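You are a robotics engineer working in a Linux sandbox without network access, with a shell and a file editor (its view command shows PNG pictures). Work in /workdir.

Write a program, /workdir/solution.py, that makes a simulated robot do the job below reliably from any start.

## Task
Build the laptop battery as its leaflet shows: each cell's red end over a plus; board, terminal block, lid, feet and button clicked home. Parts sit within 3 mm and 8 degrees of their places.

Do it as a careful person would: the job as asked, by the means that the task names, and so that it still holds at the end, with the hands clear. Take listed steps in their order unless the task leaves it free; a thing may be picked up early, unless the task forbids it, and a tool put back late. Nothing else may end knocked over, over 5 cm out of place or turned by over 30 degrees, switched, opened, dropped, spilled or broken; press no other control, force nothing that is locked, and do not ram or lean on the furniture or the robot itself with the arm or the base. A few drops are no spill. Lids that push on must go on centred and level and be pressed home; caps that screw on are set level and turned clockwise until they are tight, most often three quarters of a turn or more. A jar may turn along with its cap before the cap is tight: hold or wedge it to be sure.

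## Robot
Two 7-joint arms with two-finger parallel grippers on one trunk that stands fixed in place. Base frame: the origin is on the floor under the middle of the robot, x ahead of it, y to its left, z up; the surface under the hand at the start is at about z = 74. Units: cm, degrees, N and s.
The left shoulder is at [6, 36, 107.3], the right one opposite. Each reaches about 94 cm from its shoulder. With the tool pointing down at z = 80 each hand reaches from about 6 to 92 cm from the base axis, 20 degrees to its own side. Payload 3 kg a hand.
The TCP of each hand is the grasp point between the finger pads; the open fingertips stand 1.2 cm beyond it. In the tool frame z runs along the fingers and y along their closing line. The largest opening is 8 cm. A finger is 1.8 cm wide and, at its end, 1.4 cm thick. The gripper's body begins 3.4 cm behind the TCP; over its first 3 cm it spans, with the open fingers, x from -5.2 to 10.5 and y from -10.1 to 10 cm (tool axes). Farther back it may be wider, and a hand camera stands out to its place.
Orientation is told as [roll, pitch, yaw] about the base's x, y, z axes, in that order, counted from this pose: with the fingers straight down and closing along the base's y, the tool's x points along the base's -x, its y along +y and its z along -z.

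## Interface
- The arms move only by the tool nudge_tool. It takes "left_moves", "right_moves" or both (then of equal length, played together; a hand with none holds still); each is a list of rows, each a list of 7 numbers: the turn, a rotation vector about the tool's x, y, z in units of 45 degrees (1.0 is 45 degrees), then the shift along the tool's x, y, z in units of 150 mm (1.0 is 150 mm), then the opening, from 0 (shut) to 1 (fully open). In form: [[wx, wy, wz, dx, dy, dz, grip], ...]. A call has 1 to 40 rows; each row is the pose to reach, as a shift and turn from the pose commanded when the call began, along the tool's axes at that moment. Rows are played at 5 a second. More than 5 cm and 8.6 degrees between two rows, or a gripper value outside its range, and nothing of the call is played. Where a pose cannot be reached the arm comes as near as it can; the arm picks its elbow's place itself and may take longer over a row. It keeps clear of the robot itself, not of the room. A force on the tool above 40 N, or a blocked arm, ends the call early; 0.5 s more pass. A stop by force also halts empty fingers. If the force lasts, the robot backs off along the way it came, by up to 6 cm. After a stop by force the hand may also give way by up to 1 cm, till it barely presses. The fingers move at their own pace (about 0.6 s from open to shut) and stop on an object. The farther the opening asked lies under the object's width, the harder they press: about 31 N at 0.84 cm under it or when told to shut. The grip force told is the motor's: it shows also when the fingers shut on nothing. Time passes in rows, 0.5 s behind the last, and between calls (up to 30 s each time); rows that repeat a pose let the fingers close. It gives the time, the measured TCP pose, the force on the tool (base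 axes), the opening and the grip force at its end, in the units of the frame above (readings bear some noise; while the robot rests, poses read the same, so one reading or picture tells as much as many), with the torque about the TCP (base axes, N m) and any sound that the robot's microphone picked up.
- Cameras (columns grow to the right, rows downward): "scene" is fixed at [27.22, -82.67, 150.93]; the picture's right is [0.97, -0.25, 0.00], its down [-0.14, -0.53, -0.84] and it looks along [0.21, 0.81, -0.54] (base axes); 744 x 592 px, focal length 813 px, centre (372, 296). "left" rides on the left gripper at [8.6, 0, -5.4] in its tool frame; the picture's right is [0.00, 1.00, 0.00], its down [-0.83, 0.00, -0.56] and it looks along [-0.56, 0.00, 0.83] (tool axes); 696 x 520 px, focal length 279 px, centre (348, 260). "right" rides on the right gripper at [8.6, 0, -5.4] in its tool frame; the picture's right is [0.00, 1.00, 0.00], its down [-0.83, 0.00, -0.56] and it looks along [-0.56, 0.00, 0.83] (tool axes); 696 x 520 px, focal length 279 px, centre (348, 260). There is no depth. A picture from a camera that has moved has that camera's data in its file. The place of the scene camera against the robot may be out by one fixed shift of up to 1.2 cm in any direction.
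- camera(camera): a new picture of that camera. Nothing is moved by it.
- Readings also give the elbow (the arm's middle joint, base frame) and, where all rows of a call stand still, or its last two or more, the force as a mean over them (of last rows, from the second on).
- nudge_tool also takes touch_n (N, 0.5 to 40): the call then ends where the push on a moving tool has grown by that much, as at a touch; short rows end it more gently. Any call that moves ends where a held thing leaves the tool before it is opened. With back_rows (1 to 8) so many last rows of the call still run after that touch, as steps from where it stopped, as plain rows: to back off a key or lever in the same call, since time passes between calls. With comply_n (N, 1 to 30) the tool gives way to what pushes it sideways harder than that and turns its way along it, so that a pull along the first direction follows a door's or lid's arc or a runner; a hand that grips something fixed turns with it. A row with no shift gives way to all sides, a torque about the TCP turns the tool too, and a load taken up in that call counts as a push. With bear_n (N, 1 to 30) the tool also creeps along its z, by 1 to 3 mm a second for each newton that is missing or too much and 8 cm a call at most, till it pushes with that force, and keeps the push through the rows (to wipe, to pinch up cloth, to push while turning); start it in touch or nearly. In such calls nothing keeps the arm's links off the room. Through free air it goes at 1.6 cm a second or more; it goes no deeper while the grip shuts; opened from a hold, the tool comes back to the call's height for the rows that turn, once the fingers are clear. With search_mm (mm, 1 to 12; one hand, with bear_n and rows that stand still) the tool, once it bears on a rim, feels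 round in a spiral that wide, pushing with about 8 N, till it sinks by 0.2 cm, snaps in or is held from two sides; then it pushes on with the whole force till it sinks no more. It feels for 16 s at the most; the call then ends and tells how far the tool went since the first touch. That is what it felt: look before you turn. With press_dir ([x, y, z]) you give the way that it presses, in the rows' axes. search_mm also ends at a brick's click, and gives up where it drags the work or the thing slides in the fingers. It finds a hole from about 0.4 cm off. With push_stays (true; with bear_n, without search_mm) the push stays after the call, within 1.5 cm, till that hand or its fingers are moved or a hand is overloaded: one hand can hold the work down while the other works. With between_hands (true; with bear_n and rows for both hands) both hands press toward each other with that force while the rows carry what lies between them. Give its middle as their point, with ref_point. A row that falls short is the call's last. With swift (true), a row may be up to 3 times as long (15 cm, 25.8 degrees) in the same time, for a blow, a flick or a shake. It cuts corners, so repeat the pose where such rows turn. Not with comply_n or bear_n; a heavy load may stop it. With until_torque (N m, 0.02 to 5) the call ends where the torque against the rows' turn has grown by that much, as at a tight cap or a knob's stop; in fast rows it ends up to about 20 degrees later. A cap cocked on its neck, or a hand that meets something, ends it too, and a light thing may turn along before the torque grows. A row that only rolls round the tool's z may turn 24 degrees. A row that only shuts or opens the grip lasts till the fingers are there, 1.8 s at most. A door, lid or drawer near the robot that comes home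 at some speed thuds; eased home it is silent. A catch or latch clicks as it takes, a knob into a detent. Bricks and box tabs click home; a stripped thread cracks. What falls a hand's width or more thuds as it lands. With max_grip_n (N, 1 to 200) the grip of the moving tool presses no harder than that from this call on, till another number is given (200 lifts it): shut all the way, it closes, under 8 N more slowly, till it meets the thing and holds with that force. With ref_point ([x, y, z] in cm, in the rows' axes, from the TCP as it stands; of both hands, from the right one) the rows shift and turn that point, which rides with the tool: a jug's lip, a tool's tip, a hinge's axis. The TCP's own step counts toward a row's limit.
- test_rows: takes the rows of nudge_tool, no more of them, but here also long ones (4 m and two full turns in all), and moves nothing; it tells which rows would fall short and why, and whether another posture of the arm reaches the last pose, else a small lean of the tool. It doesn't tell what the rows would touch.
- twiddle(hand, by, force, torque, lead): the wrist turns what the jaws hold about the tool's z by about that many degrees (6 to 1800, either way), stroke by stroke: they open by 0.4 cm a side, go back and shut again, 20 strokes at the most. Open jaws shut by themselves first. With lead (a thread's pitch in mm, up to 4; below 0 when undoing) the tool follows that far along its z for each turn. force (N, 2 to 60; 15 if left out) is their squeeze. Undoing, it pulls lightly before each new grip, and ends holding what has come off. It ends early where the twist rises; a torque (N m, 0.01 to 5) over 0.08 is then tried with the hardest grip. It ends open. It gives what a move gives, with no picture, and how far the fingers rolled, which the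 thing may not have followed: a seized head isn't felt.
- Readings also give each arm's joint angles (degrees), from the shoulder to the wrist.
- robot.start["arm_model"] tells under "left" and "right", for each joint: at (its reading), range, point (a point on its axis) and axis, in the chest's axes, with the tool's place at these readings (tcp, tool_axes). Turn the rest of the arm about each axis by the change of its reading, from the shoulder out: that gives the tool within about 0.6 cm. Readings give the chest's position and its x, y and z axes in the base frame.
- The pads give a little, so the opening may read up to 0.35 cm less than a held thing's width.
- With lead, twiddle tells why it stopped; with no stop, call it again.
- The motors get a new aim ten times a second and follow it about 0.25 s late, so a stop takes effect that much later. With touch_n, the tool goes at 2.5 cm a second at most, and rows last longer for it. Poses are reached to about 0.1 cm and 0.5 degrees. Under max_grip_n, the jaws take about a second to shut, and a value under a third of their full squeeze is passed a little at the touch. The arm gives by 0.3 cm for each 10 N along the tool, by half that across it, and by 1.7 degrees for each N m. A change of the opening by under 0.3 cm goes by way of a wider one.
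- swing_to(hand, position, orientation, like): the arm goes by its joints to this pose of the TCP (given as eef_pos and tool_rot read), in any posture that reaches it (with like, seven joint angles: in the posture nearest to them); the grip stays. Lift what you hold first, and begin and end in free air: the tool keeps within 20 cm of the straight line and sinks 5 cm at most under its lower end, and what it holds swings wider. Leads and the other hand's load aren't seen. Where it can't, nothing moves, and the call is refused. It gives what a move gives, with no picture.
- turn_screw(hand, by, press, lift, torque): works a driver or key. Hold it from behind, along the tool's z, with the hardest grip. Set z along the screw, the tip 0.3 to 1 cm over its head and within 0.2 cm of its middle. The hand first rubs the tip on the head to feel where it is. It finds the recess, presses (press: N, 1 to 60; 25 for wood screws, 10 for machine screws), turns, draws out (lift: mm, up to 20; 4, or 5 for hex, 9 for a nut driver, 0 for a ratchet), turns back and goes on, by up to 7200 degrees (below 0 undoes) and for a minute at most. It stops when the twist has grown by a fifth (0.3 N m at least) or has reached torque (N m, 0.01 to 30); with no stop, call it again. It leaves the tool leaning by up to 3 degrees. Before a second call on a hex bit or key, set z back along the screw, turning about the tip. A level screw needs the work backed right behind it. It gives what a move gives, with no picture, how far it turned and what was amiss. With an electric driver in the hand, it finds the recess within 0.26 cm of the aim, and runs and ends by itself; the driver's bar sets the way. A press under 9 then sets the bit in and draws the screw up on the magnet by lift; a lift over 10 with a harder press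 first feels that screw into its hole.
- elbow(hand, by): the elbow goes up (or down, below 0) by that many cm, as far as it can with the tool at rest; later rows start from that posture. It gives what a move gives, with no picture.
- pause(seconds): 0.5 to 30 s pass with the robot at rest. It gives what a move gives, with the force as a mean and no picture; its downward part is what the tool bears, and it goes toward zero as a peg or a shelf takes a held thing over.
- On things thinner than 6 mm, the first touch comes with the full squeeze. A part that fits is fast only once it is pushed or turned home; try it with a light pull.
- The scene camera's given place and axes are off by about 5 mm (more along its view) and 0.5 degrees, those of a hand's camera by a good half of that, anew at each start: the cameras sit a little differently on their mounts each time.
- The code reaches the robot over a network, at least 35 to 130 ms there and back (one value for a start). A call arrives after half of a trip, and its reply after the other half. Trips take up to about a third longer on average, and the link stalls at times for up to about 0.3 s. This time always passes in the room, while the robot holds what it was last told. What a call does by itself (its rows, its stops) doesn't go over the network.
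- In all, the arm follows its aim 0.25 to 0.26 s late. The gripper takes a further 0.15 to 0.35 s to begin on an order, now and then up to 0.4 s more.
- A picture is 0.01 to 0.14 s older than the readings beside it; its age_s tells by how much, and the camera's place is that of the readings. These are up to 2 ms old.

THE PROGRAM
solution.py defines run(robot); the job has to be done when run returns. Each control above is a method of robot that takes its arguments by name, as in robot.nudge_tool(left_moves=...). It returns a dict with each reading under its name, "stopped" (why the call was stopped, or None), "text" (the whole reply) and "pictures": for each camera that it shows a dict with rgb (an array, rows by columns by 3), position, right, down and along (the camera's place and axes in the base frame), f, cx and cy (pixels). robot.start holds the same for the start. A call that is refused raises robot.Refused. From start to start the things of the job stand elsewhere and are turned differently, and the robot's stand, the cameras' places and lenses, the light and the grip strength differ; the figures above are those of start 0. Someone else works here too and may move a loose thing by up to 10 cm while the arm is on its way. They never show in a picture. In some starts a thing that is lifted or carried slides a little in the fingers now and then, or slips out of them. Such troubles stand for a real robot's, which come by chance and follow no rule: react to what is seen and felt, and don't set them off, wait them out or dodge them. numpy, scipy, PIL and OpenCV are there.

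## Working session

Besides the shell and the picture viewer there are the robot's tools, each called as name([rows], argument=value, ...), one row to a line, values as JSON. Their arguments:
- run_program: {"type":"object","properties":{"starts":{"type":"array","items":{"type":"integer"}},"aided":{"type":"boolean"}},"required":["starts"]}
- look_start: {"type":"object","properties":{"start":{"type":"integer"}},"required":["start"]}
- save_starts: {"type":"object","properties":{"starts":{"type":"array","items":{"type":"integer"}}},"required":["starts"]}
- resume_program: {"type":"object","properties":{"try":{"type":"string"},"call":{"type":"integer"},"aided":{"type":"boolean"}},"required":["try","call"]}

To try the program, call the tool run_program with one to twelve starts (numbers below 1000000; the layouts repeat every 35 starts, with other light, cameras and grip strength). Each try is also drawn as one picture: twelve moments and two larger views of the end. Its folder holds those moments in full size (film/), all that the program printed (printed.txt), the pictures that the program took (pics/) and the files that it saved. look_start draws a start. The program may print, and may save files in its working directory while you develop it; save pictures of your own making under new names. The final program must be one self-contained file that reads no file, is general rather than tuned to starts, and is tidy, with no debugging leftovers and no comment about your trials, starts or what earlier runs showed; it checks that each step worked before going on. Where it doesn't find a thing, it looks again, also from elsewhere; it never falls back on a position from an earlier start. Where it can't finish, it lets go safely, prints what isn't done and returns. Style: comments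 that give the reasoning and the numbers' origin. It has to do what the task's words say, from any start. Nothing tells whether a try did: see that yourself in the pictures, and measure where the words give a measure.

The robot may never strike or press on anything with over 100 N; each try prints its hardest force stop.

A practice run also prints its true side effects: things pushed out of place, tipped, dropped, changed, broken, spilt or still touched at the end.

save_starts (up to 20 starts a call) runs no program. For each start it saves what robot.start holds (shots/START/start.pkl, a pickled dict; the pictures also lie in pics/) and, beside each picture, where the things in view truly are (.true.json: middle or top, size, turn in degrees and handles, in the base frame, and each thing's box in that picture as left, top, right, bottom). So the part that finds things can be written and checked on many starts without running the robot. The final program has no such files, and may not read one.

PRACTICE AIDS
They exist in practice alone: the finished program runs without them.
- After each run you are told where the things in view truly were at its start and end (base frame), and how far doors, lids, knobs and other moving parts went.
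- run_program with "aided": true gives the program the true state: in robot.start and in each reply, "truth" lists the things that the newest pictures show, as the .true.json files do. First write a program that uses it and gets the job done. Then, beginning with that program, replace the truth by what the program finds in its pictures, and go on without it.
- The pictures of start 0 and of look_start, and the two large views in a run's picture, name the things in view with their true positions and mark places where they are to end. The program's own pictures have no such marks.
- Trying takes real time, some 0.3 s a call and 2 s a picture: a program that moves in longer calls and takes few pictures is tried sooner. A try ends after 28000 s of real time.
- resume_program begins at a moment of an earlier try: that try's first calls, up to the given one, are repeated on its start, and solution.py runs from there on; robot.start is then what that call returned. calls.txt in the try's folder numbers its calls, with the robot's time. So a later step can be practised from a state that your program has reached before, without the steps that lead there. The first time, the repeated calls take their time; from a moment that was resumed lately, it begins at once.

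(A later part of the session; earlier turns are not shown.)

```bash
cd /workdir && cat dev/src/10_geometry.py dev/src/20_kinds.py dev/src/30_arm.py
```

```text
import itertools
from dataclasses import dataclass, replace
from functools import cache, cached_property

import cv2
import numpy as np
from numpy.linalg import inv, norm
from scipy.optimize import least_squares
from scipy.spatial.transform import Rotation


class Setback(Exception):
    """A step did not work; the caller looks again and tries anew."""


# ---------------------------------------------------------------------------
# Geometry. Poses are 4 x 4 matrices; lengths are in cm, angles in degrees.
# ---------------------------------------------------------------------------

UP = np.array([0.0, 0.0, 1.0])


def shift(x=0.0, y=0.0, z=0.0):
    pose = np.eye(4)
    pose[:3, 3] = x, y, z
    return pose


def turn(x=0.0, y=0.0, z=0.0):
    """The pose that turns by this rotation vector."""
    pose = np.eye(4)
    pose[:3, :3] = cv2.Rodrigues(np.radians([x, y, z]))[0]
    return pose


def nudged(pose, change):
    """The pose shifted by change[:3] and turned by change[3:], in its own axes."""
    return pose @ shift(*change[:3]) @ turn(*change[3:])


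def difference(pose, other):
    """The change for which nudged(pose, change) gives other."""
    step = inv(pose) @ other
    return np.r_[step[:3, 3], Rotation.from_matrix(step[:3, :3]).as_rotvec(degrees=True)]


def place_of(pose):
    return pose[:3, 3]


def yaw_of(pose):
    return np.degrees(np.arctan2(pose[1, 0], pose[0, 0]))


def carry(pose, points):
    """Points given in the pose's frame, told in the outer frame."""
    return np.asarray(points, float) @ pose[:3, :3].T + pose[:3, 3]


def unit(vectors):
    return vectors / np.maximum(norm(vectors, axis=-1, keepdims=True), 1e-9)


def angle_between(a, b):
    return np.degrees(np.arctan2(norm(np.cross(a, b)), np.dot(a, b)))


def swing(a, b):
    """The shortest rotation vector that takes direction a to direction b."""
    return unit(np.cross(a, b)) * angle_between(a, b)


QUARTER_TURNS = (turn(), turn(x=90), turn(x=-90), turn(y=90), turn(y=-90), turn(y=180))


def face_up(pose):
    """Which of the quarter turns brings the frame's z nearest to upright."""
    return int(np.argmax([(pose @ quarter)[2, 2] for quarter in QUARTER_TURNS]))


def levelled(pose):
    """The nearest pose that has an axis exactly upright."""
    place, top = place_of(pose), (pose @ QUARTER_TURNS[face_up(pose)])[:3, 2]
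    return shift(*place) @ turn(*swing(top, UP)) @ shift(*-place) @ pose


def wrap(degrees):
    return (degrees + 180.0) % 360.0 - 180.0


def box(pose, x, y, z):
    """The box with these (low, high) spans in the pose's frame, as (middle pose, half sizes)."""
    spans = np.array([x, y, z], float)
    return pose @ shift(*spans.mean(1)), abs(spans[:, 1] - spans[:, 0]) / 2


def corners(solid):
    middle, half = solid
    return carry(middle, np.array(list(itertools.product((-1, 1), repeat=3))) * half)


def gaps(these, those):
    """Gap between each of these boxes and each of those (below 0: overlap), by separating axes."""
    a, half_a = (np.array(column) for column in zip(*these))
    b, half_b = (np.array(column) for column in zip(*those))
    relative = inv(a)[:, None] @ b[None]
    axes_b = relative[..., :3, :3].swapaxes(-1, -2)
    axes_a = np.broadcast_to(np.eye(3), axes_b.shape)
    mixed = np.cross(axes_a[..., :, None, :], axes_b[..., None, :, :]).reshape(len(a), len(b), 9, 3)
    axes = unit(np.concatenate([axes_a, axes_b, mixed + 1e-7], axis=2))
    apart = abs(axes @ relative[..., :3, 3:])
    reach_a = abs(axes) @ half_a[:, None, :, None]
    reach_b = abs(axes @ relative[..., :3, :3]) @ half_b[None, :, :, None]
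    return (apart - reach_a - reach_b).max(axis=(2, 3))


# ---------------------------------------------------------------------------
# What the things look like. Sizes and marks were measured in close pictures;
# each frame sits at the thing's middle, with z up as it is built in.
# ---------------------------------------------------------------------------

# Tints: log(red / green) and log(blue / green), counted from those of the table top.
GREEN, RED, ORANGE, GOLD = (-0.62, -0.12), (0.95, 0.0), (0.55, -0.55), (0.15, -0.45)
BLUE, PALE_BLUE, GREY, WHITE = (-0.3, 0.4), (-0.18, 0.25), (-0.07, 0.13), (-0.04, 0.06)

UPRIGHT = np.eye(4)
HALF_TURNS = (UPRIGHT, turn(z=180))
ALL_HALF_TURNS = HALF_TURNS + (turn(x=180), turn(y=180))
TOPPLED = (turn(y=90), turn(y=-90))


def rectangle(x, y):
    return np.array([(x[0], y[0]), (x[1], y[0]), (x[1], y[1]), (x[0], y[1])], float)


def circle(radius):
    angles = np.linspace(0, 2 * np.pi, 32, endpoint=False)
    return radius * np.c_[np.cos(angles), np.sin(angles)]


def sides_of(outline, height):
    """Start, end and outward normal of each side of a counter-clockwise outline."""
    points = np.c_[outline, np.full(len(outline), height)]
    return [(a, b, unit(np.cross(b - a, UP))) for a, b in zip(points, np.roll(points, -1, 0))]


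# An edge is (start, end, normal of one face, normal of the other, whether it shows as a line
# also where it is not part of the silhouette).
def prism(outline, height):
    sides = sides_of(outline, -height / 2)
    edges = [(a, b, out, -UP, True) for a, b, out in sides]
    edges += [(a, b, out, UP, True) for a, b, out in sides_of(outline, height / 2)]
    return edges + [(a, a + height * UP, out, sides[i - 1][2], len(outline) == 4)
                    for i, (a, _, out) in enumerate(sides)]


def cuboid(x, y, z):
    return prism(rectangle((-x / 2, x / 2), (-y / 2, y / 2)), z)


def drawn(outline, height):
    """A mark on the upper face."""
    return [(a, b, UP, UP, True) for a, b, _ in sides_of(outline, height)]


def band(outline, height):
    """A line around the sides."""
    return [(a, b, out, out, True) for a, b, out in sides_of(outline, height)]


def turned(edges, *turns):
    return [(*carry(pose, edge[:4]), edge[4]) for pose in turns for edge in edges]


@dataclass(eq=False)
class Kind:
    name: str
    size: tuple
    tints: tuple
    edges: list                   # a little inside the size, as the corners are rounded
    postures: tuple = (UPRIGHT,)  # how it can rest, the usual way first
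    twins: tuple = HALF_TURNS     # turns after which it fits its place just as well
    axis: int = None              # the axis of a round thing
    pinch: tuple = (1,)           # along which of its axes the fingers have room at its place
    bite: float = 0.0             # how far below its top the fingertips can reach there

    @cached_property
    def half(self):
        return np.array(self.size) / 2

    @cached_property
    def dots(self):
        """Points along the edges: place, direction, the two faces' normals, whether always shown."""
        spacing = 0.14 + max(self.size) / 120
        dots = []
        for a, b, one, other, line in self.edges:
            count = max(1, round(norm(b - a) / spacing))
            dots += [(a + (b - a) * (i + 0.5) / count, unit(b - a), (one, other), line)
                     for i in range(count)]
        return [np.array(column) for column in zip(*dots)]

    @cached_property
    def core(self):
        """Points well inside it, which any view sees in its tints."""
        return np.array(list(itertools.product((-0.6, -0.2, 0.2, 0.6), repeat=3))) * self.half

    def likeness(self, tones):
        """1 for its own tints, falling to 0; strong tints vary more with the light."""
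        return np.max([np.exp(-0.5 * ((tones[..., 1:] - tint) ** 2).sum(-1)
                              / (0.05 + 0.3 * norm(tint)) ** 2) for tint in self.tints], axis=0)

    def extent(self, pose, direction=UP):
        """How far it reaches from its middle along this direction."""
        share = abs(direction @ pose[:3, :3]) * self.half
        if self.axis is None:
            return share.sum()
        return share[self.axis] + norm(np.delete(share, self.axis))


NICKEL = [(0.6, -2.25), (0.6, -1.15), (0.3, -1.15), (0.3, 1.15), (0.6, 1.15), (0.6, 2.25)]
NICKEL = np.r_[NICKEL, np.negative(NICKEL)]
LID_TOP = 0.63
TRAY_RIM = 1.93        # the tray's frame lies on the table, under the middle pair of pluses
PLUSES = np.array([(x, y, 1.12) for x in (-7.2, 0.0, 7.2) for y in (-1.7, 1.7)])
PLUS = np.concatenate([carry(turn(z=yaw), [(0.6, -0.17, 0), (0.6, 0.17, 0), (0.17, 0.17, 0)])
                       for yaw in (0, 90, 180, 270)])

PLATE = Kind("contact plate", (0.48, 5.2, 1.86), (WHITE,),
             cuboid(0.44, 5.17, 1.8) + turned(drawn(NICKEL, 0.24), *TOPPLED),
             (UPRIGHT, turn(y=90)), ALL_HALF_TURNS, pinch=(0, 1), bite=0.85)
CELL = Kind("cell", (6.5, 1.8, 1.8), (GREEN, RED),
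            turned(prism(circle(0.89), 6.38) + band(circle(0.89), 2.13), turn(y=90)),
            twins=(UPRIGHT,), axis=0, bite=1.3)
BOARD = Kind("board", (0.4, 4.4, 1.8), (GREEN,), cuboid(0.16, 4.38, 1.78),
             (UPRIGHT, turn(y=90)), bite=0.75)
BLOCK = Kind("terminal block", (1.0, 3.6, 2.35), (BLUE,), cuboid(0.98, 3.56, 2.24),
             (UPRIGHT, turn(y=90), turn(x=90)), bite=1.1)
LID = Kind("lid", (27.2, 5.8, 1.26), (GREY,),
           cuboid(27.16, 5.78, 1.22) + drawn(rectangle((-3.22, 6.02), (-2.12, 2.12)), LID_TOP)
           + drawn(rectangle((-7.51, -4.89), (-0.82, 0.82)), 0.91)   # the button's socket
           + drawn(rectangle((-7.24, -5.16), (-0.54, 0.54)), 0.89)
           + drawn(rectangle((11.84, 12.97), (-1.88, 1.88)), 0.6),   # the window
           twins=(UPRIGHT,), bite=1.0)
SOCKET = Kind("socket", (2.62, 1.64, 0.29), (GREY,), [], pinch=(0,), bite=0.25)
SOCKET_AT = (-6.2, 0.0, LID_TOP + 0.145)
FOOT = Kind("foot", (1.6, 1.6, 0.95), (GREY,), prism(circle(0.79), 0.92),
            (UPRIGHT, turn(y=90)), tuple(turn(z=yaw) for yaw in range(0, 360, 45)),
            axis=2, pinch=(0, 1), bite=0.65)
BUTTON = Kind("button", (2.0, 1.0, 1.26), (ORANGE,), cuboid(1.97, 0.98, 1.2),
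              (UPRIGHT, turn(x=90), turn(y=90)), pinch=(1, 0), bite=0.7)
TRAY = Kind("tray", (27.2, 5.8, 2 * TRAY_RIM), (GREY,),
            drawn(rectangle((-13.56, 13.64), (-2.9, 2.9)), TRAY_RIM - 0.03)
            + drawn(rectangle((-13.29, 13.37), (-2.66, 2.66)), TRAY_RIM)
            + drawn(rectangle((11.66, 13.2), (-2.03, 2.03)), 1.68)   # the block's socket
            + [edge for plus in PLUSES for edge in drawn((PLUS + plus)[:, :2], plus[2])])
STAND = Kind("board stand", (20.0, 7.0, 0.5), (PALE_BLUE,), cuboid(19.9, 6.9, 0.5))
REST = Kind("cell rest", (8.4, 24.0, 0.4), (WHITE,), cuboid(8.4, 24.0, 0.4))
LEAFLET = Kind("leaflet", (42.0, 29.7, 0.3), (WHITE,), cuboid(42.0, 29.7, 0.3), (turn(x=60),))


@dataclass(eq=False)
class Seat:
    """Where a part belongs, in the frame of what it is built into."""
    kind: Kind
    host: Kind
    place: tuple
    entry: float           # how high above its place it first meets its neighbours
    click: bool = False


# The leaflet's steps. A cell's frame has x towards its red end, and so towards its plus.
SEATS = [*(Seat(PLATE, TRAY, (x, 0, 2.03), 0.85) for x in (-12.97, -5.78, 1.4, 8.58)),
         *(Seat(CELL, TRAY, (x, y, 2.0), 1.9) for x in (-9.4, -2.2, 5.0) for y in (1.67, -1.67)),
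         Seat(BOARD, TRAY, (10.36, 0, 2.0), 0.75, click=True),
         Seat(BLOCK, TRAY, (12.44, 0, 2.28), 0.75, click=True),
         Seat(LID, TRAY, (0.04, 0, 2.63), 1.5, click=True),
         *(Seat(FOOT, LID, (x, 0, LID_TOP + 0.48), 0.6, click=True) for x in (-10.8, 8.4)),
         Seat(BUTTON, LID, (-6.2, 0, LID_TOP + 0.63), 0.35, click=True)]


# ---------------------------------------------------------------------------
# The arm. The kit lies before the left shoulder, so the left hand does the
# whole job and only one camera has to be calibrated.
# ---------------------------------------------------------------------------

FINGERS_DOWN = np.diag([-1.0, 1.0, -1.0, 1.0])  # the tool's axes at roll = pitch = yaw = 0
FULL_OPENING = 8.0
TIP = 1.24             # the fingertips touch the table with the TCP this high above it
FINGER_HALF = 0.9      # half a finger's width
CAMERA_AT = np.array([8.6, 0.0, -5.4])  # in the tool's frame, as the task gives it
WRIST_BACK = 20.7      # the wrist centre lies this far behind the TCP (from arm_model) ...
WRIST_ASIDE = 8.8      # ... and this far from the tool's axis
UPPER_ARM, FOREARM = 32.7, 39.3
ROW_TURN = 7.5         # a row may turn by 8.6 degrees
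ROWS_PER_CALL = 22     # keeps a call's whole turn under 180 degrees


def tool_pose(position, yaw=0.0, pitch=0.0):
    """Fingers down, turned by yaw, then tipped about the closing line (above 0: camera up)."""
    return shift(*position) @ turn(z=yaw) @ turn(y=pitch) @ FINGERS_DOWN


def finger_boxes(tool, opening):
    """Both fingertips, then the wider finger roots."""
    half = opening / 2
    tips = [box(tool, (-FINGER_HALF, FINGER_HALF), (s * half, s * (half + 1.45)), (-1.3, TIP))
            for s in (-1, 1)]
    roots = [box(tool, (-1.05, 1.05), (s * (half + 0.6), s * (half + 2.7)), (-3.4, -1.1))
             for s in (-1, 1)]
    return tips + roots


def body_boxes(tool):
    """Gripper body, its side box, the camera and the last link, as the other hand saw them."""
    return [box(tool, (-2.3, 2.3), (-10.4, 10.4), (-13.0, -3.4)),
            box(tool, (-5.3, 0.0), (-1.8, 1.8), (-8.6, -4.6)),
            box(tool, (0.0, 11.2), (-1.5, 1.5), (-10.0, -5.1)),
            box(tool, (-4.6, 4.6), (-4.6, 4.6), (-30.0, -11.0))]


class Arm:
    """One arm, moved to poses given in the base frame."""

    def __init__(self, robot, side):
        self.robot, self.side = robot, side
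        self.reply = robot.start
        self.aim = self.pose
        self.opening = min(self.width, FULL_OPENING)
        self.sounds = []
        model = robot.start["arm_model"][side]
        self.shoulder = np.add(robot.start["chest position"], model["point"][0])

    def reading(self, name):
        return np.array(self.reply[f"{self.side}_{name}"], float)

    @property
    def pose(self):
        roll, pitch, yaw = self.reading("tool_rot")
        return (shift(*self.reading("eef_pos")) @ turn(z=yaw) @ turn(y=pitch) @ turn(x=roll)
                @ FINGERS_DOWN)

    @property
    def width(self):
        return float(self.reading("width"))

    def bearing(self, position):
        x, y = (position - self.shoulder)[:2]
        return np.degrees(np.arctan2(y, x))

    def coordinates(self, tool):
        """Place, lean and yaw, the yaw counted so that no turn crosses the last joint's stop."""
        lean = swing(-UP, tool[:3, 2])
        yaw = yaw_of(turn(*-lean) @ tool @ FINGERS_DOWN)
        middle = self.bearing(place_of(tool)) - 45  # that joint runs from -209 to 119
        return np.r_[place_of(tool), lean, middle + wrap(yaw - middle)]

    def wrist(self, tool):
        """Frame at the wrist centre: z along the tool, x towards the shoulder."""
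        along = tool[:3, 2]
        behind = place_of(tool) - WRIST_BACK * along
        level = unit((self.shoulder - behind) * [1, 1, 0])
        inward = unit(level - along * (level @ along))
        frame = shift(*(behind + WRIST_ASIDE * inward))
        frame[:3, :3] = np.c_[inward, np.cross(along, inward), along]
        return frame

    def reaches(self, tool):
        """A quick check that elbow, wrist and last joint stay some degrees inside their ranges."""
        wrist = self.wrist(tool)
        home = self.shoulder - place_of(wrist)
        span = norm(home)
        if not 24.0 < span < UPPER_ARM + FOREARM - 1.3:
            return False
        rise = np.arcsin(home[2] / span) + np.arccos(
            (span ** 2 + FOREARM ** 2 - UPPER_ARM ** 2) / (2 * span * FOREARM))
        to_elbow = unit(home * [1, 1, 0]) * np.cos(rise) + UP * np.sin(rise)
        bend = np.degrees(np.arctan2(to_elbow @ wrist[:3, 0], -to_elbow @ wrist[:3, 2]))
        twist = self.coordinates(tool)[6] - self.bearing(place_of(tool))
        return bend > 0 and -190 < twist < 105

    def line(self, start, goal, step):
        """Evenly spaced poses from start (left out) to goal."""
        a, b = self.coordinates(start), self.coordinates(goal)
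        count = int(max(norm(b[:3] - a[:3]) / step, norm(b[3:] - a[3:]) / ROW_TURN)) + 1
        return [shift(*c[:3]) @ turn(*c[3:6]) @ turn(z=c[6]) @ FINGERS_DOWN
                for c in np.linspace(a, b, count + 1)[1:]]

    def rows(self, poses):
        changes = [difference(self.aim, pose) for pose in poses]
        rows = [np.r_[c[3:] / 45, c[:3] / 15, self.opening / FULL_OPENING] for c in changes]
        return {f"{self.side}_moves": np.array(rows).tolist()}

    def play(self, poses, trust=0.4, **options):
        """Play one call and return why it stopped early, if it did.

        Rows count from the commanded pose, which is not reported. Our estimate of it is
        drawn towards each reading by `trust`, which also works off what friction leaves.
        """
        self.reply = self.robot.nudge_tool(**self.rows(poses), **options)
        if self.reply.get("heard"):
            self.sounds.append(str(self.reply["heard"]))
        miss = difference(poses[-1], self.pose)
        on_course = norm(miss[:3]) < 0.2 and norm(miss[3:]) < 0.8 and not self.reply["stopped"]
        self.aim = nudged(poses[-1], miss * (trust if on_course else 1.0))
        return self.reply["stopped"]

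    def move(self, goal, step=4.0, rest=0, **options):
        """Go straight to goal and rest there for some rows; return why it stopped, if it did."""
        poses = self.line(self.aim, goal, step)
        while len(poses) > ROWS_PER_CALL:
            stopped = self.play(poses[:ROWS_PER_CALL - 4], **options)
            if stopped or norm(difference(poses[ROWS_PER_CALL - 5], self.pose)[:3]) > 2.0:
                return stopped or "fell short"
            poses = self.line(self.aim, goal, step)
        return self.play(poses + [goal] * rest, **options)

    def settle(self, goal, within=0.04):
        """Repeat a pose until the reading agrees with it; one move leaves about 0.1 cm."""
        for _ in range(5):
            miss = difference(goal, self.pose)
            if norm(miss[:2]) < within and abs(miss[2]) < 2 * within and norm(miss[3:]) < 8 * within:
                return
            if self.move(goal, rest=1, trust=0.6):
                raise Setback("the hand met something")

    def set_opening(self, opening, **options):
        self.opening = float(np.clip(opening, 0.0, FULL_OPENING))
        return self.play([self.aim] * 3, trust=0.0, **options)

    def could_follow(self, poses):
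        """Ask the robot itself whether it reaches these poses, one after the other."""
        return "fall short" not in self.robot.test_rows(**self.rows(poses))["text"]
```

```bash
cd /workdir && cat dev/src/80_planner.py dev/src/85_hand.py
```

```text
# ---------------------------------------------------------------------------
# Planning grips, ways and viewpoints
# ---------------------------------------------------------------------------

CLEAR_HEIGHT = 5.0     # above this nothing is in the way: the finished battery is 4.6 high
PITCHES = (0, 10, -10, 18, -18, 25, -25, -30, 33, 42, 50)  # beyond these the hand meets the table
BITE_POINTS = np.array(list(itertools.product(np.linspace(-0.9, 0.9, 13), [0], np.linspace(-TIP, 1, 15))))


@dataclass
class Grip:
    tool: np.ndarray       # the tool's pose in the part's frame
    closing: np.ndarray    # the part's direction that ends up along the closing line
    width: float
    cost: float
    exact: bool            # whether it is good enough to build the part in
    opening: float = 0.0


@dataclass
class Plan:
    part: Part
    grip: Grip
    cost: float
    goal: np.ndarray       # the part's pose at the end
    final: bool            # whether that is its seat; if not, it is set down to be gripped anew


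def lowest(solids):
    return min(corners(solid)[:, 2].min() for solid in solids)


def uprightness(kind, pose):
    return max((pose @ twin)[2, 2] for twin in kind.twins)


@cache
def biting(pitch, depth):
    """The tool whose pads reach this deep below the origin, with the part below it centred there."""
    pads = carry(turn(y=pitch), BITE_POINTS)
    rise = -pads[:, 2].min() - depth
    return tool_pose((-pads[pads[:, 2] + rise < 0, 0].mean(), 0, rise), 0, pitch)


def pinches(kind, posture):
    """Ways to pinch, from above, a thing of this kind that rests in this posture."""
    disc = kind.axis is not None and abs(posture[2, kind.axis]) > 0.5
    for yaw in range(0, 360, 15 if disc else 90):
        frame = turn(z=yaw)
        length, width, height = (2 * kind.extent(posture, axis) for axis in frame[:3, :3].T)
        closing = np.argmax(abs(frame[:3, 1] @ posture[:3, :3]))
        if width > FULL_OPENING - 1:
            continue
        proper = closing in kind.pinch and uprightness(kind, posture) > 0.5
        shares = (0,) if disc or closing == kind.axis else (0, 0.13, -0.13, 0.25, -0.25, 0.38, -0.38)
        # Closing fingers turn a slim thing into line, so they need not start in line with it.
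        skews = (0, 12, -12, 25, -25, 38, -38) if length > 1.9 * width < 4 else (0,)
        skews = (0, 10, -10) if closing == kind.axis else skews
        rolls = (0, 15, -15) if kind is CELL and proper else (0,)
        for pitch, share, skew, roll in itertools.product(PITCHES, shares, skews, rolls):
            depth = min(kind.bite + 0.005 * abs(pitch) + (0 if proper else 0.2), height - 0.06)
            tool = (frame @ turn(x=roll) @ shift(share * length, 0, height / 2) @ turn(z=skew)
                    @ biting(pitch, round(depth, 2)))
            cost = (abs(pitch) / 12 + 6 * abs(share) + abs(skew) / 6 + abs(roll) / 10
                    + (kind.pinch.index(closing) if proper and not disc else 0))
            exact = (proper and not skew and not roll and abs(pitch) <= 25
                     and abs(share) <= (0.25 if length > 4 else 0))
            angle = np.radians(abs(skew))
            opening = (width + 2 * FINGER_HALF * np.sin(angle)) / np.cos(angle)
            across = (inv(posture) @ frame @ turn(x=roll))[:3, 1]
            yield Grip(inv(posture) @ tool, across, width, cost, exact, opening)


@cache
def grip_table(kind, face):
    posture = inv(QUARTER_TURNS[face])
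    grips = list(pinches(kind, posture))
    if kind is LID and face == 0:
        # Near the leaflet the wide hand has no room across the lid, but it can hold the socket.
        grips += [replace(grip, tool=shift(*SOCKET_AT) @ grip.tool, cost=grip.cost + 2)
                  for grip in pinches(SOCKET, posture) if grip.exact]
    return sorted(grips, key=lambda grip: grip.cost)


def grips_on(part):
    return grip_table(part.kind, face_up(part.pose))


class Planner:
    def __init__(self, arm, bench):
        self.arm, self.bench = arm, bench
        # A place from where any turn of the hand is free: before the tray, at an easy reach.
        self.hub = carry(bench.frame, (0, -6, 14))
        outward = (self.hub - arm.shoulder) * [1, 1, 0]
        self.hub += unit(outward) * (np.clip(norm(outward), 46, 60) - norm(outward))

    def body(self, tool):
        return body_boxes(tool) + [box(self.arm.wrist(tool), (-9, 6), (-6, 6), (-9, 6))]

    def airy(self, tool, opening, load=(), margin=0.3):
        """Whether the hand gets there and keeps off the wall and the leaflet."""
        solids = [*self.body(tool), *finger_boxes(tool, opening), *load]
        return self.arm.reaches(tool) and gaps(solids, self.bench.tall).min() > margin

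    def fits(self, tool, opening, part, things):
        """Whether the hand has room down at this part, with these things around."""
        return (self.airy(tool, opening)
                and gaps(self.body(tool), [self.bench.table, part.solid, *things]).min() > 0.15
                and gaps(finger_boxes(tool, opening), [self.bench.table, *things]).min() > 0.02
                and gaps(finger_boxes(tool, opening + 0.3), things).min() > 0.02)

    def hover(self, tool, load=()):
        """The pose right above this one from which the hand and its load can travel."""
        bottom = lowest([*finger_boxes(tool, FULL_OPENING), *body_boxes(tool), *load])
        return shift(z=max(0.0, self.bench.frame[2, 3] + CLEAR_HEIGHT - bottom)) @ tool

    def effort(self, start, goal):
        """A small cost for turning the wrist, which takes most of the travel time."""
        return abs(self.arm.coordinates(start)[6] - self.arm.coordinates(goal)[6]) / 360

    def with_room(self, part, grip, things):
        """The grip with the widest opening for which there is room, or None."""
        tool = part.pose @ grip.tool
        if self.airy(tool, grip.opening) and self.airy(shift(z=CLEAR_HEIGHT) @ tool, grip.opening):
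            for spare, cost in ((1.4, 0.0), (0.8, 0.4), (0.4, 1.5)):
                opening = min(grip.opening + spare, FULL_OPENING)
                if self.fits(tool, opening, part, things):
                    return replace(grip, opening=opening, cost=grip.cost + cost)
        return None

    def drop_at(self, seat, tool):
        """How far above its seat the part stays when the fingers come down on the rim."""
        rim = {TRAY: TRAY_RIM, LID: LID_TOP}[seat.host] - (1.0 if seat.kind is LID else 0.0)
        tips = lowest(finger_boxes(tool, 2 * seat.kind.extent(self.bench.seat_pose(seat), tool[:3, 1])))
        return max(0.0, self.bench.hosts[seat.host][2, 3] + rim + 0.06 - tips)

    def to_seat(self, part, seat, things):
        """The best plan that takes the part straight to its seat, or None."""
        best = None
        neighbours = [other.solid for other in self.bench.built.values() if other.kind is not LID]
        for grip in grips_on(part):
            if best and grip.cost >= best.cost:
                break
            grip = self.with_room(part, grip, things) if grip.exact else None
            for twin in part.kind.twins if grip else ():
                goal = self.bench.seat_pose(seat) @ twin
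                start, tool = part.pose @ grip.tool, goal @ grip.tool
                cost = grip.cost + self.effort(self.arm.aim, start) + self.effort(start, tool)
                if tool[2, 2] > -0.8 or (best and cost >= best.cost):
                    continue
                drop = self.drop_at(seat, tool)
                fingers = finger_boxes(shift(z=drop) @ tool, grip.width)
                if (drop < (0.55 if part.kind is CELL else 0.03) and self.airy(tool, grip.opening)
                        and gaps(fingers, [self.bench.table, *neighbours]).min() > -0.15):
                    best = Plan(part, grip, cost, goal, True)
        return best

    def free_spots(self, part, things):
        """Places on the bare table, roomy and in easy reach, the best first."""
        bench = self.bench
        spots = plane_grid(bench.frame, (bench.left + 12, bench.right), (bench.near + 6, 20), 1.5).reshape(-1, 3)
        room = gaps([(shift(*spot + 0.3 * UP), np.zeros(3)) for spot in spots],
                    [bench.under_leaflet, *things]).min(1) - max(part.kind.half[:2])
        reach = norm((spots - self.arm.shoulder)[:, :2], axis=1)
        worth = np.minimum(room, 4) - norm(spots - part.place, axis=1) / 30 - ramp(abs(reach - 54), 12, 26) * 4
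        chosen = []
        for index in np.argsort(-worth):
            if room[index] > 0 and all(norm(spots[index] - spot) > 4 for spot in chosen):
                chosen.append(spots[index])
        return chosen[:8]

    def rests(self, part, grip, spots, righting):
        """Poses in which the part can be let go, each with the one that it settles into."""
        top = QUARTER_TURNS[face_up(part.pose)]
        postures = [(inv(top), inv(top))]
        if righting:
            # The hand tips by 82 degrees at most over the table; the part falls into the rest.
            closing = np.round(grip.tool[:3, 1])
            postures = [(inv(top) @ turn(*closing * side * angle), inv(top) @ turn(*closing * side * 90))
                        for angle in (90, 85, 82) for side in (-1, 1)]
            postures = [(held, settled) for held, settled in postures if (held @ grip.tool)[2, 2] < -0.6
                        and uprightness(part.kind, settled) > uprightness(part.kind, inv(top)) + 0.5]
        for spot, (held, settled), yaw in itertools.product(spots, postures, range(0, 360, 30)):
            yield [shift(*spot + part.kind.extent(posture) * UP) @ turn(z=yaw_of(part.pose @ top) + yaw) @ posture
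                   for posture in (held, settled)]

    def to_table(self, part, seat, things):
        """A plan that sets the part down where it can be gripped better, more upright if need be."""
        spots = self.free_spots(part, self.bench.things(but=[part]))
        for righting in (True, False) if uprightness(part.kind, part.pose) < 0.7 else (False,):
            for grip in grips_on(part):
                if righting and next(self.rests(part, grip, spots, righting), None) is None:
                    continue
                grip = self.with_room(part, grip, things)
                for goal, settled in self.rests(part, grip, spots, righting) if grip else ():
                    if (self.fits(goal @ grip.tool, grip.width + 1.2, Part(part.kind, goal), things)
                            and self.promising(Part(part.kind, settled), seat, things, righting)):
                        return Plan(part, grip, grip.cost + 10, goal, False)
        return None

    def promising(self, part, seat, things, righted):
        """Whether the job can go on once the part rests like this."""
        if seat is None:
            return True
        if uprightness(part.kind, part.pose) > 0.7:
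            return self.to_seat(part, seat, things) is not None
        return righted or any(self.with_room(part, grip, things) for grip in grips_on(part)
                              if next(self.rests(part, grip, [part.place], True), None))

    def route(self, goal, opening, held, margin):
        """Poses to pass, goal included, on a free way from where the hand is; None if there is none."""
        start = self.arm.aim

        def detour(tool, share, lean, rise):
            c = self.arm.coordinates(tool)
            place = c[:3] + share * (self.hub - c[:3]) + rise * UP
            return shift(*place) @ turn(*lean * c[3:6]) @ turn(z=c[6]) @ FINGERS_DOWN

        def passable(tool):
            # The ends may be tight, so the margin grows with the distance from them.
            away = min(norm(difference(end, tool) * [1, 1, 1, 0.1, 0.1, 0.1]) for end in (start, goal))
            load = [(tool @ held.pose, held.kind.half)] if held else []
            return away < 0.5 or self.airy(tool, opening, load, margin * min(away / 10, 1))

        detours = [(), [(0.3, 1, 0)], [(0, 1, 6)], [(0.6, 0.5, 0)], [(1, 0, 0)],
                   [(0.3, 1, 0), (1, 0, 0)], [(0, 1, 9), (1, 0, 0)]]
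        for out, back in sorted(itertools.product(range(len(detours)), repeat=2), key=sum):
            way = [*(detour(start, *step) for step in detours[out]),
                   *(detour(goal, *step) for step in detours[back][::-1]), goal]
            if all(passable(tool) for a, b in zip([start, *way], way) for tool in self.arm.line(a, b, 2.5)):
                return way
        return None

    def viewpoints(self, place, height, yaws):
        """Free poses from which the camera sees this place, as nearly from above as can be."""
        inward = unit((self.hub - place) * [1, 1, 0])
        for aside, yaw, pitch in itertools.product(range(0, 30, 3), yaws, (12, 0, 25)):
            tool = tool_pose((0, 0, 0), yaw, pitch)
            tool = shift(*place + height * UP + aside * inward - carry(tool, CAMERA_AT)) @ tool
            ahead = carry(inv(tool), place) - CAMERA_AT
            in_view = -0.2 < -ahead[0] / ahead[2] < 1.0 and abs(ahead[1]) < 0.8 * ahead[2]
            if in_view and self.airy(tool, FULL_OPENING, margin=2.0):
                yield tool


# ---------------------------------------------------------------------------
# Looking around
# ---------------------------------------------------------------------------

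# Where the idle right hand waits, and where the left one looks for the tray from: the first
# view covers the table before the left shoulder, the others what lies around that.
RIGHT_HAND_REST = (38, -48, 108)
FIRST_LOOKS = ((55, 22, 100), (66, 24, 104), (48, 34, 102), (52, 4, 104), (66, 4, 106))
# Camera along and above the tray, yaw and pitch: turning and tipping the hand separates
# the camera's mounting error from the tray's place.
CALIBRATION_VIEWS = ((-8, 15, -85, 0), (-3, 17, -85, 24), (0, 16, 0, 0), (3, 17, 75, 24), (8, 15, 75, 0))
SEARCH_ORDER = (LID, CELL, BLOCK, BUTTON, BOARD, FOOT, PLATE)  # the plainest to see first


class Scout:
    """Moves the left hand through free air and keeps the picture of the bench up to date."""

    def __init__(self, robot):
        self.robot = robot
        self.arm = Arm(robot, "left")
        self.camera = Camera(inv(self.arm.pose) @ camera_pose(robot.start["pictures"]["left"]))
        self.bench = self.planner = None
        self.held = None           # the part in the hand, with its pose in the tool's frame

    def look(self):
        picture = self.robot.camera(camera="left")["pictures"]["left"]
        return View(picture, self.arm.pose, self.arm.width, self.camera)

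    def go(self, goal, step=4.0, rest=0):
        stopped = self.arm.move(goal, step, rest)
        if stopped or norm(difference(goal, self.arm.pose)[:3]) > 1.5:
            raise Setback(f"the hand did not arrive ({stopped or 'out of reach'})")

    def travel(self, goal):
        """Go there around the wall and the leaflet; at speed the arm cuts corners and needs more room."""
        for margin, step in ((1.8, 4.0), (0.3, 1.5)):
            way = self.planner.route(goal, self.arm.opening, self.held, margin)
            if way:
                for tool in way:
                    self.go(tool, step, rest=2 if tool is goal else 0)
                return
        raise Setback("there is no free way")

    def look_from(self, eye, yaw, pitch):
        tool = tool_pose((0, 0, 0), yaw, pitch)
        self.go(shift(*eye - carry(tool, CAMERA_AT)) @ tool, rest=2)
        return self.look()

    def look_at(self, place, height, yaws=None):
        now = self.arm.coordinates(self.arm.aim)[6]
        yaws = yaws or [now + change for change in (0, 30, -30, 60, -60, 90, -90, 135, -135, 180)]
        for tool in itertools.islice(self.planner.viewpoints(place, height, yaws), 12):
            if self.planner.route(tool, self.arm.opening, self.held, 0.3):
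                self.travel(tool)
                break
        return self.look()

    def find_tray(self):
        for position in FIRST_LOOKS:
            self.go(tool_pose(position, 0, 10), rest=2)
            views = [self.look()]
            tray = spot_tray(views[0])
            if tray is None:
                continue
            try:
                views += [self.look_from(carry(tray, (x, 0, z)), yaw_of(tray) + 90 + yaw, pitch)
                          for x, z, yaw, pitch in CALIBRATION_VIEWS]
                return calibrate(views[1:], tray), views
            except Setback as trouble:
                print(f"Looking for the tray again: {trouble}.")
        raise Setback("the tray was not found")

    def explore(self):
        """Find the tray, then from above it the room around, and only then look for the parts."""
        Arm(self.robot, "right").move(tool_pose(RIGHT_HAND_REST))
        tray, views = self.find_tray()
        self.camera.table_tone = table_tone(views, tray)
        for height in (27, 33, 22):
            views += [self.look_from(carry(tray, (x, y, height)), yaw_of(tray) + 90 + yaw, pitch)
                      for x, y, yaw, pitch in ((-12, 0, 75, 0), (4, -12, 0, 15))]
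            try:
                self.bench = Bench(views, tray)
                break
            except Setback as trouble:
                print(f"Looking at the room again: {trouble}.")
        else:
            raise Setback("the room around the tray could not be made out")
        self.planner = Planner(self.arm, self.bench)
        sweep = self.bench.sweep(views + self.survey())
        self.bench.find_fixtures(sweep)
        for kind in SEARCH_ORDER:
            self.bench.take_stock(kind, sweep)

    def survey(self, height=24):
        """Views of the whole table, close enough together to see each part from nearly above."""
        bench, views = self.bench, []
        self.arm.opening = FULL_OPENING
        rows = (bench.near + 5, -4, 12)
        for column, x in enumerate(np.linspace(bench.right - 6, bench.left + 14, 4)):
            for y in rows[::-1] if column % 2 else rows:
                views.append(self.look_at(carry(bench.frame, (x, y, 0)), height, [yaw_of(bench.frame) + 90]))
        return views

    def views_around(self, place, height, spread):
        return [self.look_at(place + carry(turn(z=yaw), (spread, 0, 0)), height) for yaw in (0, 120, 240)]

    def search(self, kind, near=None):
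        """Look for parts of this kind that are unaccounted for: first close by, then all over."""
        bench = self.bench
        self.arm.opening = FULL_OPENING
        if near is not None:
            sweep = bench.sweep(self.views_around(near, 20, 6), near, 15)
            if bench.take_stock(kind, sweep, fallen=True, least=SURE):
                return
        for height in (24, 19):
            if bench.take_stock(kind, bench.sweep(self.survey(height)), fallen=True):
                return
```

```bash
cd /workdir && cat dev/src/90_job.py dev/harness.py
```

```text
# ---------------------------------------------------------------------------
# Building
# ---------------------------------------------------------------------------

TOUCH = 4.0            # N; well above the force reading's noise of about 0.5 N
PRESS = 28.0           # N; the catches took less than this, and the robot stops at 40 N
SETBACKS_PER_SEAT = 8


class Builder(Scout):
    def load(self, tool):
        return [(tool @ self.held.pose, self.held.kind.half)] if self.held else []

    def rise(self):
        tool = self.arm.aim
        hover = self.planner.hover(tool, self.load(tool))
        if hover[2, 3] > tool[2, 3] + 0.1:
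            self.go(hover, step=1.3)

    def lower(self, goal, beyond):
        """Go down to a little below the goal or to the first touch; return the height left."""
        self.arm.move(shift(z=-beyond) @ goal, step=0.15, touch_n=TOUCH)
        self.check_hold()
        return self.arm.pose[2, 3] - goal[2, 3]

    def check_hold(self):
        if self.held and self.arm.width < self.held_width - 0.3:
            raise Setback(f"the {self.held.kind.name} slipped out")

    def plan(self, seat):
        bench, planner = self.bench, self.planner
        parts = [part for part in bench.loose if part.kind is seat.kind]
        for planning in (planner.to_seat, planner.to_table):
            plans = [planning(part, seat, bench.things(but=[part])) for part in parts]
            if any(plans):
                return min(filter(None, plans), key=lambda plan: plan.cost + 3 * (plan.part.score < SURE))
        raise Setback(f"there is no way to grip a {seat.kind.name}")

    def confirm(self, part):
        """Look at the part from right above; if it has been moved, find it again and say so."""
        slack = lying_slack(part.kind, part.pose, 0.15, 0.03, 1.0, 2.0)
        seen = fit(part.kind, part.pose, [self.look()], slack, self.bench.screens())
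        if seen.score > LIKELY and norm(seen.place - part.place) < 0.25:
            part.pose = seen.pose
            return True
        self.bench.loose.remove(part)
        self.search(part.kind, part.place)
        return False

    def pick(self, part, grip):
        arm = self.arm
        tool = part.pose @ grip.tool
        self.go(shift(z=0.5 + part.kind.bite) @ tool, step=1.5, rest=1)
        arm.settle(shift(z=0.5 + part.kind.bite) @ tool)
        if self.lower(tool, 0.0) > 0.3:
            raise Setback(f"the fingers met something beside the {part.kind.name}")
        arm.set_opening(0.0)
        self.bench.loose.remove(part)
        self.held, self.held_width = Part(part.kind, pinched(inv(arm.pose) @ part.pose, grip)), grip.width
        self.check_hold()
        self.held_width = arm.width
        self.rise()
        self.check_hold()

    def measure(self, seat):
        """See how the part lies in the fingers now, and where its host has got to."""
        bench, view, held = self.bench, self.look(), self.held
        pose = view.tool @ held.pose
        seen = fit(held.kind, pose, [view], held_slack(held.pose))
        dbg('HELD', held.kind.name, difference(inv(held.pose), inv(seen.pose) @ view.tool), seen.support)
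        if seen.support > LIKELY:
            held.pose = inv(view.tool) @ seen.pose
        if seat:
            host = bench.hosts[seat.host]
            screens = [seen.solid, *(part.solid for part in bench.built.values() if seat.host is TRAY)]
            found = fit(seat.host, host, [view], lying_slack(seat.host, host, 0.06, 0.01, 0, 0.2), screens, (8, 5))
            dbg('HOST', difference(host, found.pose), found.support)
            if found.support > LIKELY:
                bench.hosts[seat.host] = found.pose

    def release(self, spare):
        self.arm.set_opening(self.arm.width + spare)
        self.held = None

    def build_in(self, plan, seat):
        arm, bench = self.arm, self.bench
        twin = inv(bench.seat_pose(seat)) @ plan.goal
        self.measure(seat)
        goal = bench.seat_pose(seat) @ twin
        tool = goal @ inv(self.held.pose)
        drop = self.planner.drop_at(seat, tool)
        above = shift(z=seat.entry + 0.25) @ tool
        self.go(above, step=1.2, rest=1)
        arm.settle(above)
        arm.sounds.clear()
        left = self.lower(tool, 0.15 - drop)
        dbg('LOWERED', seat.kind.name, left, 'drop', drop)
        if seat.click or left - drop > 0.15:
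            arm.play([arm.aim] * 8, bear_n=PRESS if seat.click else 8, press_dir=(-UP @ arm.aim[:3, :3]).tolist(),
                     **({'search_mm': 3} if left - drop > 0.3 else {}))
            dbg('PRESSED', arm.pose[2, 3] - tool[2, 3], arm.sounds)
        self.release(0.45)
        self.rise()
        self.go(arm.aim, rest=1)
        seen = fit(seat.kind, goal, [self.look()], lying_slack(seat.kind, goal, 0.15, 0.15, 2, 2), bench.screens())
        dbg('SEATED', seat.kind.name, difference(goal, seen.pose), seen.support, seen.tint, arm.sounds)
        bench.built[seat] = Part(seat.kind, goal)
        if seat.kind is LID:
            bench.hosts[LID] = goal

    def set_down(self, plan):
        self.measure(None)
        tool = plan.goal @ inv(self.held.pose)
        self.go(shift(z=0.8) @ tool, step=1.2)
        self.lower(tool, 0.3)
        part = replace(plan.part, pose=levelled(self.arm.pose @ self.held.pose))
        self.release(1.2)
        self.rise()
        views = self.views_around(part.place, 15, 3)
        self.bench.loose.append(self.bench.refit(part.kind, part.pose, views))
        dbg('SETDOWN', difference(part.pose, self.bench.loose[-1].pose), self.bench.loose[-1].score)

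    def step(self, seat):
        if not any(part.kind is seat.kind for part in self.bench.loose):
            self.search(seat.kind)
        plan = self.plan(seat)
        dbg('PLAN', seat.kind.name, plan.final, plan.cost, self.arm.coordinates(plan.part.pose @ plan.grip.tool), plan.grip.width)
        self.arm.opening = plan.grip.opening
        self.travel(self.planner.hover(plan.part.pose @ plan.grip.tool))
        if not self.confirm(plan.part):
            return
        self.pick(plan.part, plan.grip)
        tool = plan.goal @ inv(self.held.pose)
        self.travel(self.planner.hover(tool, self.load(tool)))
        self.check_hold()
        if plan.final:
            self.build_in(plan, seat)
        else:
            self.set_down(plan)

    def recover(self):
        if self.held:
            kind = self.held.kind
            self.release(1.0)
            self.rise()
            self.search(kind, place_of(self.arm.pose) * [1, 1, 0] + self.bench.frame[2, 3] * UP)
        else:
            self.rise()


def pinched(pose, grip):
    """The part's pose in the tool's frame once the jaws have centred it and turned it into line."""
    in_line = turn(*swing(pose[:3, :3] @ grip.closing, (0, 1, 0))) @ pose
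    return shift(y=-in_line[1, 3]) @ in_line


def held_slack(pose):
    """Slack of a held part: it can slide along the pads and pivot between them."""
    slack = np.diag([0.12, 0.02, 0.12, 0.3, 2.5, 0.3])
    return np.column_stack([difference(pose, nudged(np.eye(4), change) @ pose) for change in slack])


def run(robot):
    builder = Builder(robot)
    builder.explore()
    dbg('STOCK', [(p.kind.name, round(p.score, 2)) for p in builder.bench.loose])
    for seat in SEATS:
        for _ in range(4):
            try:
                builder.step(seat)
            except Setback as trouble:
                print(f"{seat.kind.name}: {trouble}")
                builder.recover()
            if seat in builder.bench.built:
                break
    builder.travel(tool_pose(builder.planner.hub + 6 * UP))


# ======================= practice harness (not part of the final program) =======================
import json as _json, time as _time, traceback as _tb, builtins as _bi
_LOG = open('log.txt', 'w'); _META = open('views.jsonl', 'w'); _T0=_time.time()
def dbg(*a): _bi.print(*[np.round(x,2) if isinstance(x,(np.ndarray,float)) else x for x in a], file=_LOG, flush=True)
def print(*a): _bi.print(*a); dbg('PRINT',*a)
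class _Spy:
    def __init__(s, robot):
        s._r = robot; s.start = robot.start; s.Refused = robot.Refused; s.last = robot.start; s.n = 0; s.pics = 0; s.truth = robot.start.get('truth')
    def __getattr__(s, name):
        f = getattr(s._r, name)
        def call(**kw):
            r = f(**kw); s.n += 1
            if name == 'camera':
                s.truth = r.get('truth'); p = r['pictures'][kw['camera']]
                _META.write(_json.dumps(dict(n=s.n, cam=kw['camera'], pos=s.last['left_eef_pos'], rot=s.last['left_tool_rot'], w=s.last['left_width'], truth=s.truth)) + '\n'); _META.flush()
                dbg('  . %d pic %d' % (s.n, s.pics)); s.pics += 1
            elif name == 'test_rows': dbg('  . %d test' % s.n, r['text'][:150])
            else:
                s.last = r
                extra = {k: v for k, v in r.items() if not k.startswith(('left_', 'right_', 'chest', 'stop', 'left joints', 'right joints')) and k not in ('text', 'truth', 'pictures', 'time_s')}
                dbg('  . %d t%.0f' % (s.n, r['time_s']), {k: v for k, v in kw.items() if not k.endswith(('moves','_dir'))} or '', r['left_eef_pos'], r['left_tool_rot'], 'F', r['left_contact_force'], 'w', r['left_width'], 'q', [round(q) for q in r['left_joint angles']], 'e', round(r['left_elbow'][1]), (r['stopped'] or '')[8:100], extra or '')
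            return r
        return call
_explore = Scout.explore
def _ex(self):
    try: _explore(self)
    finally:
        if self.bench: np.savez('cal.npz', tray=self.bench.frame, mount=self.camera.mount, tone=self.camera.table_tone)
Scout.explore = _ex
_look = Scout.look
def _lk(self):
    v = _look(self)
    if SPY.truth and self.bench:
        for t in SPY.truth:
            c = np.array(t['centre'])
            if norm((c - place_of(v.tool))[:2]) < 2.6: dbg('     truth', t['name'], c, 'uvz', carry(inv(self.bench.frame), c), 'yaw', t['yaw'], 'tilt', t['tilt'], 'tool', carry(inv(v.tool), c), 'held', place_of(self.held.pose) if self.held else '')
    return v
Scout.look = _lk
_run = run
def run(robot):
    global SPY
    SPY = _Spy(robot)
    try: _run(SPY)
    except BaseException:
        dbg(_tb.format_exc()); raise
    finally: dbg('REAL', round(_time.time()-_T0), 'cpu', round(_time.process_time()))
```

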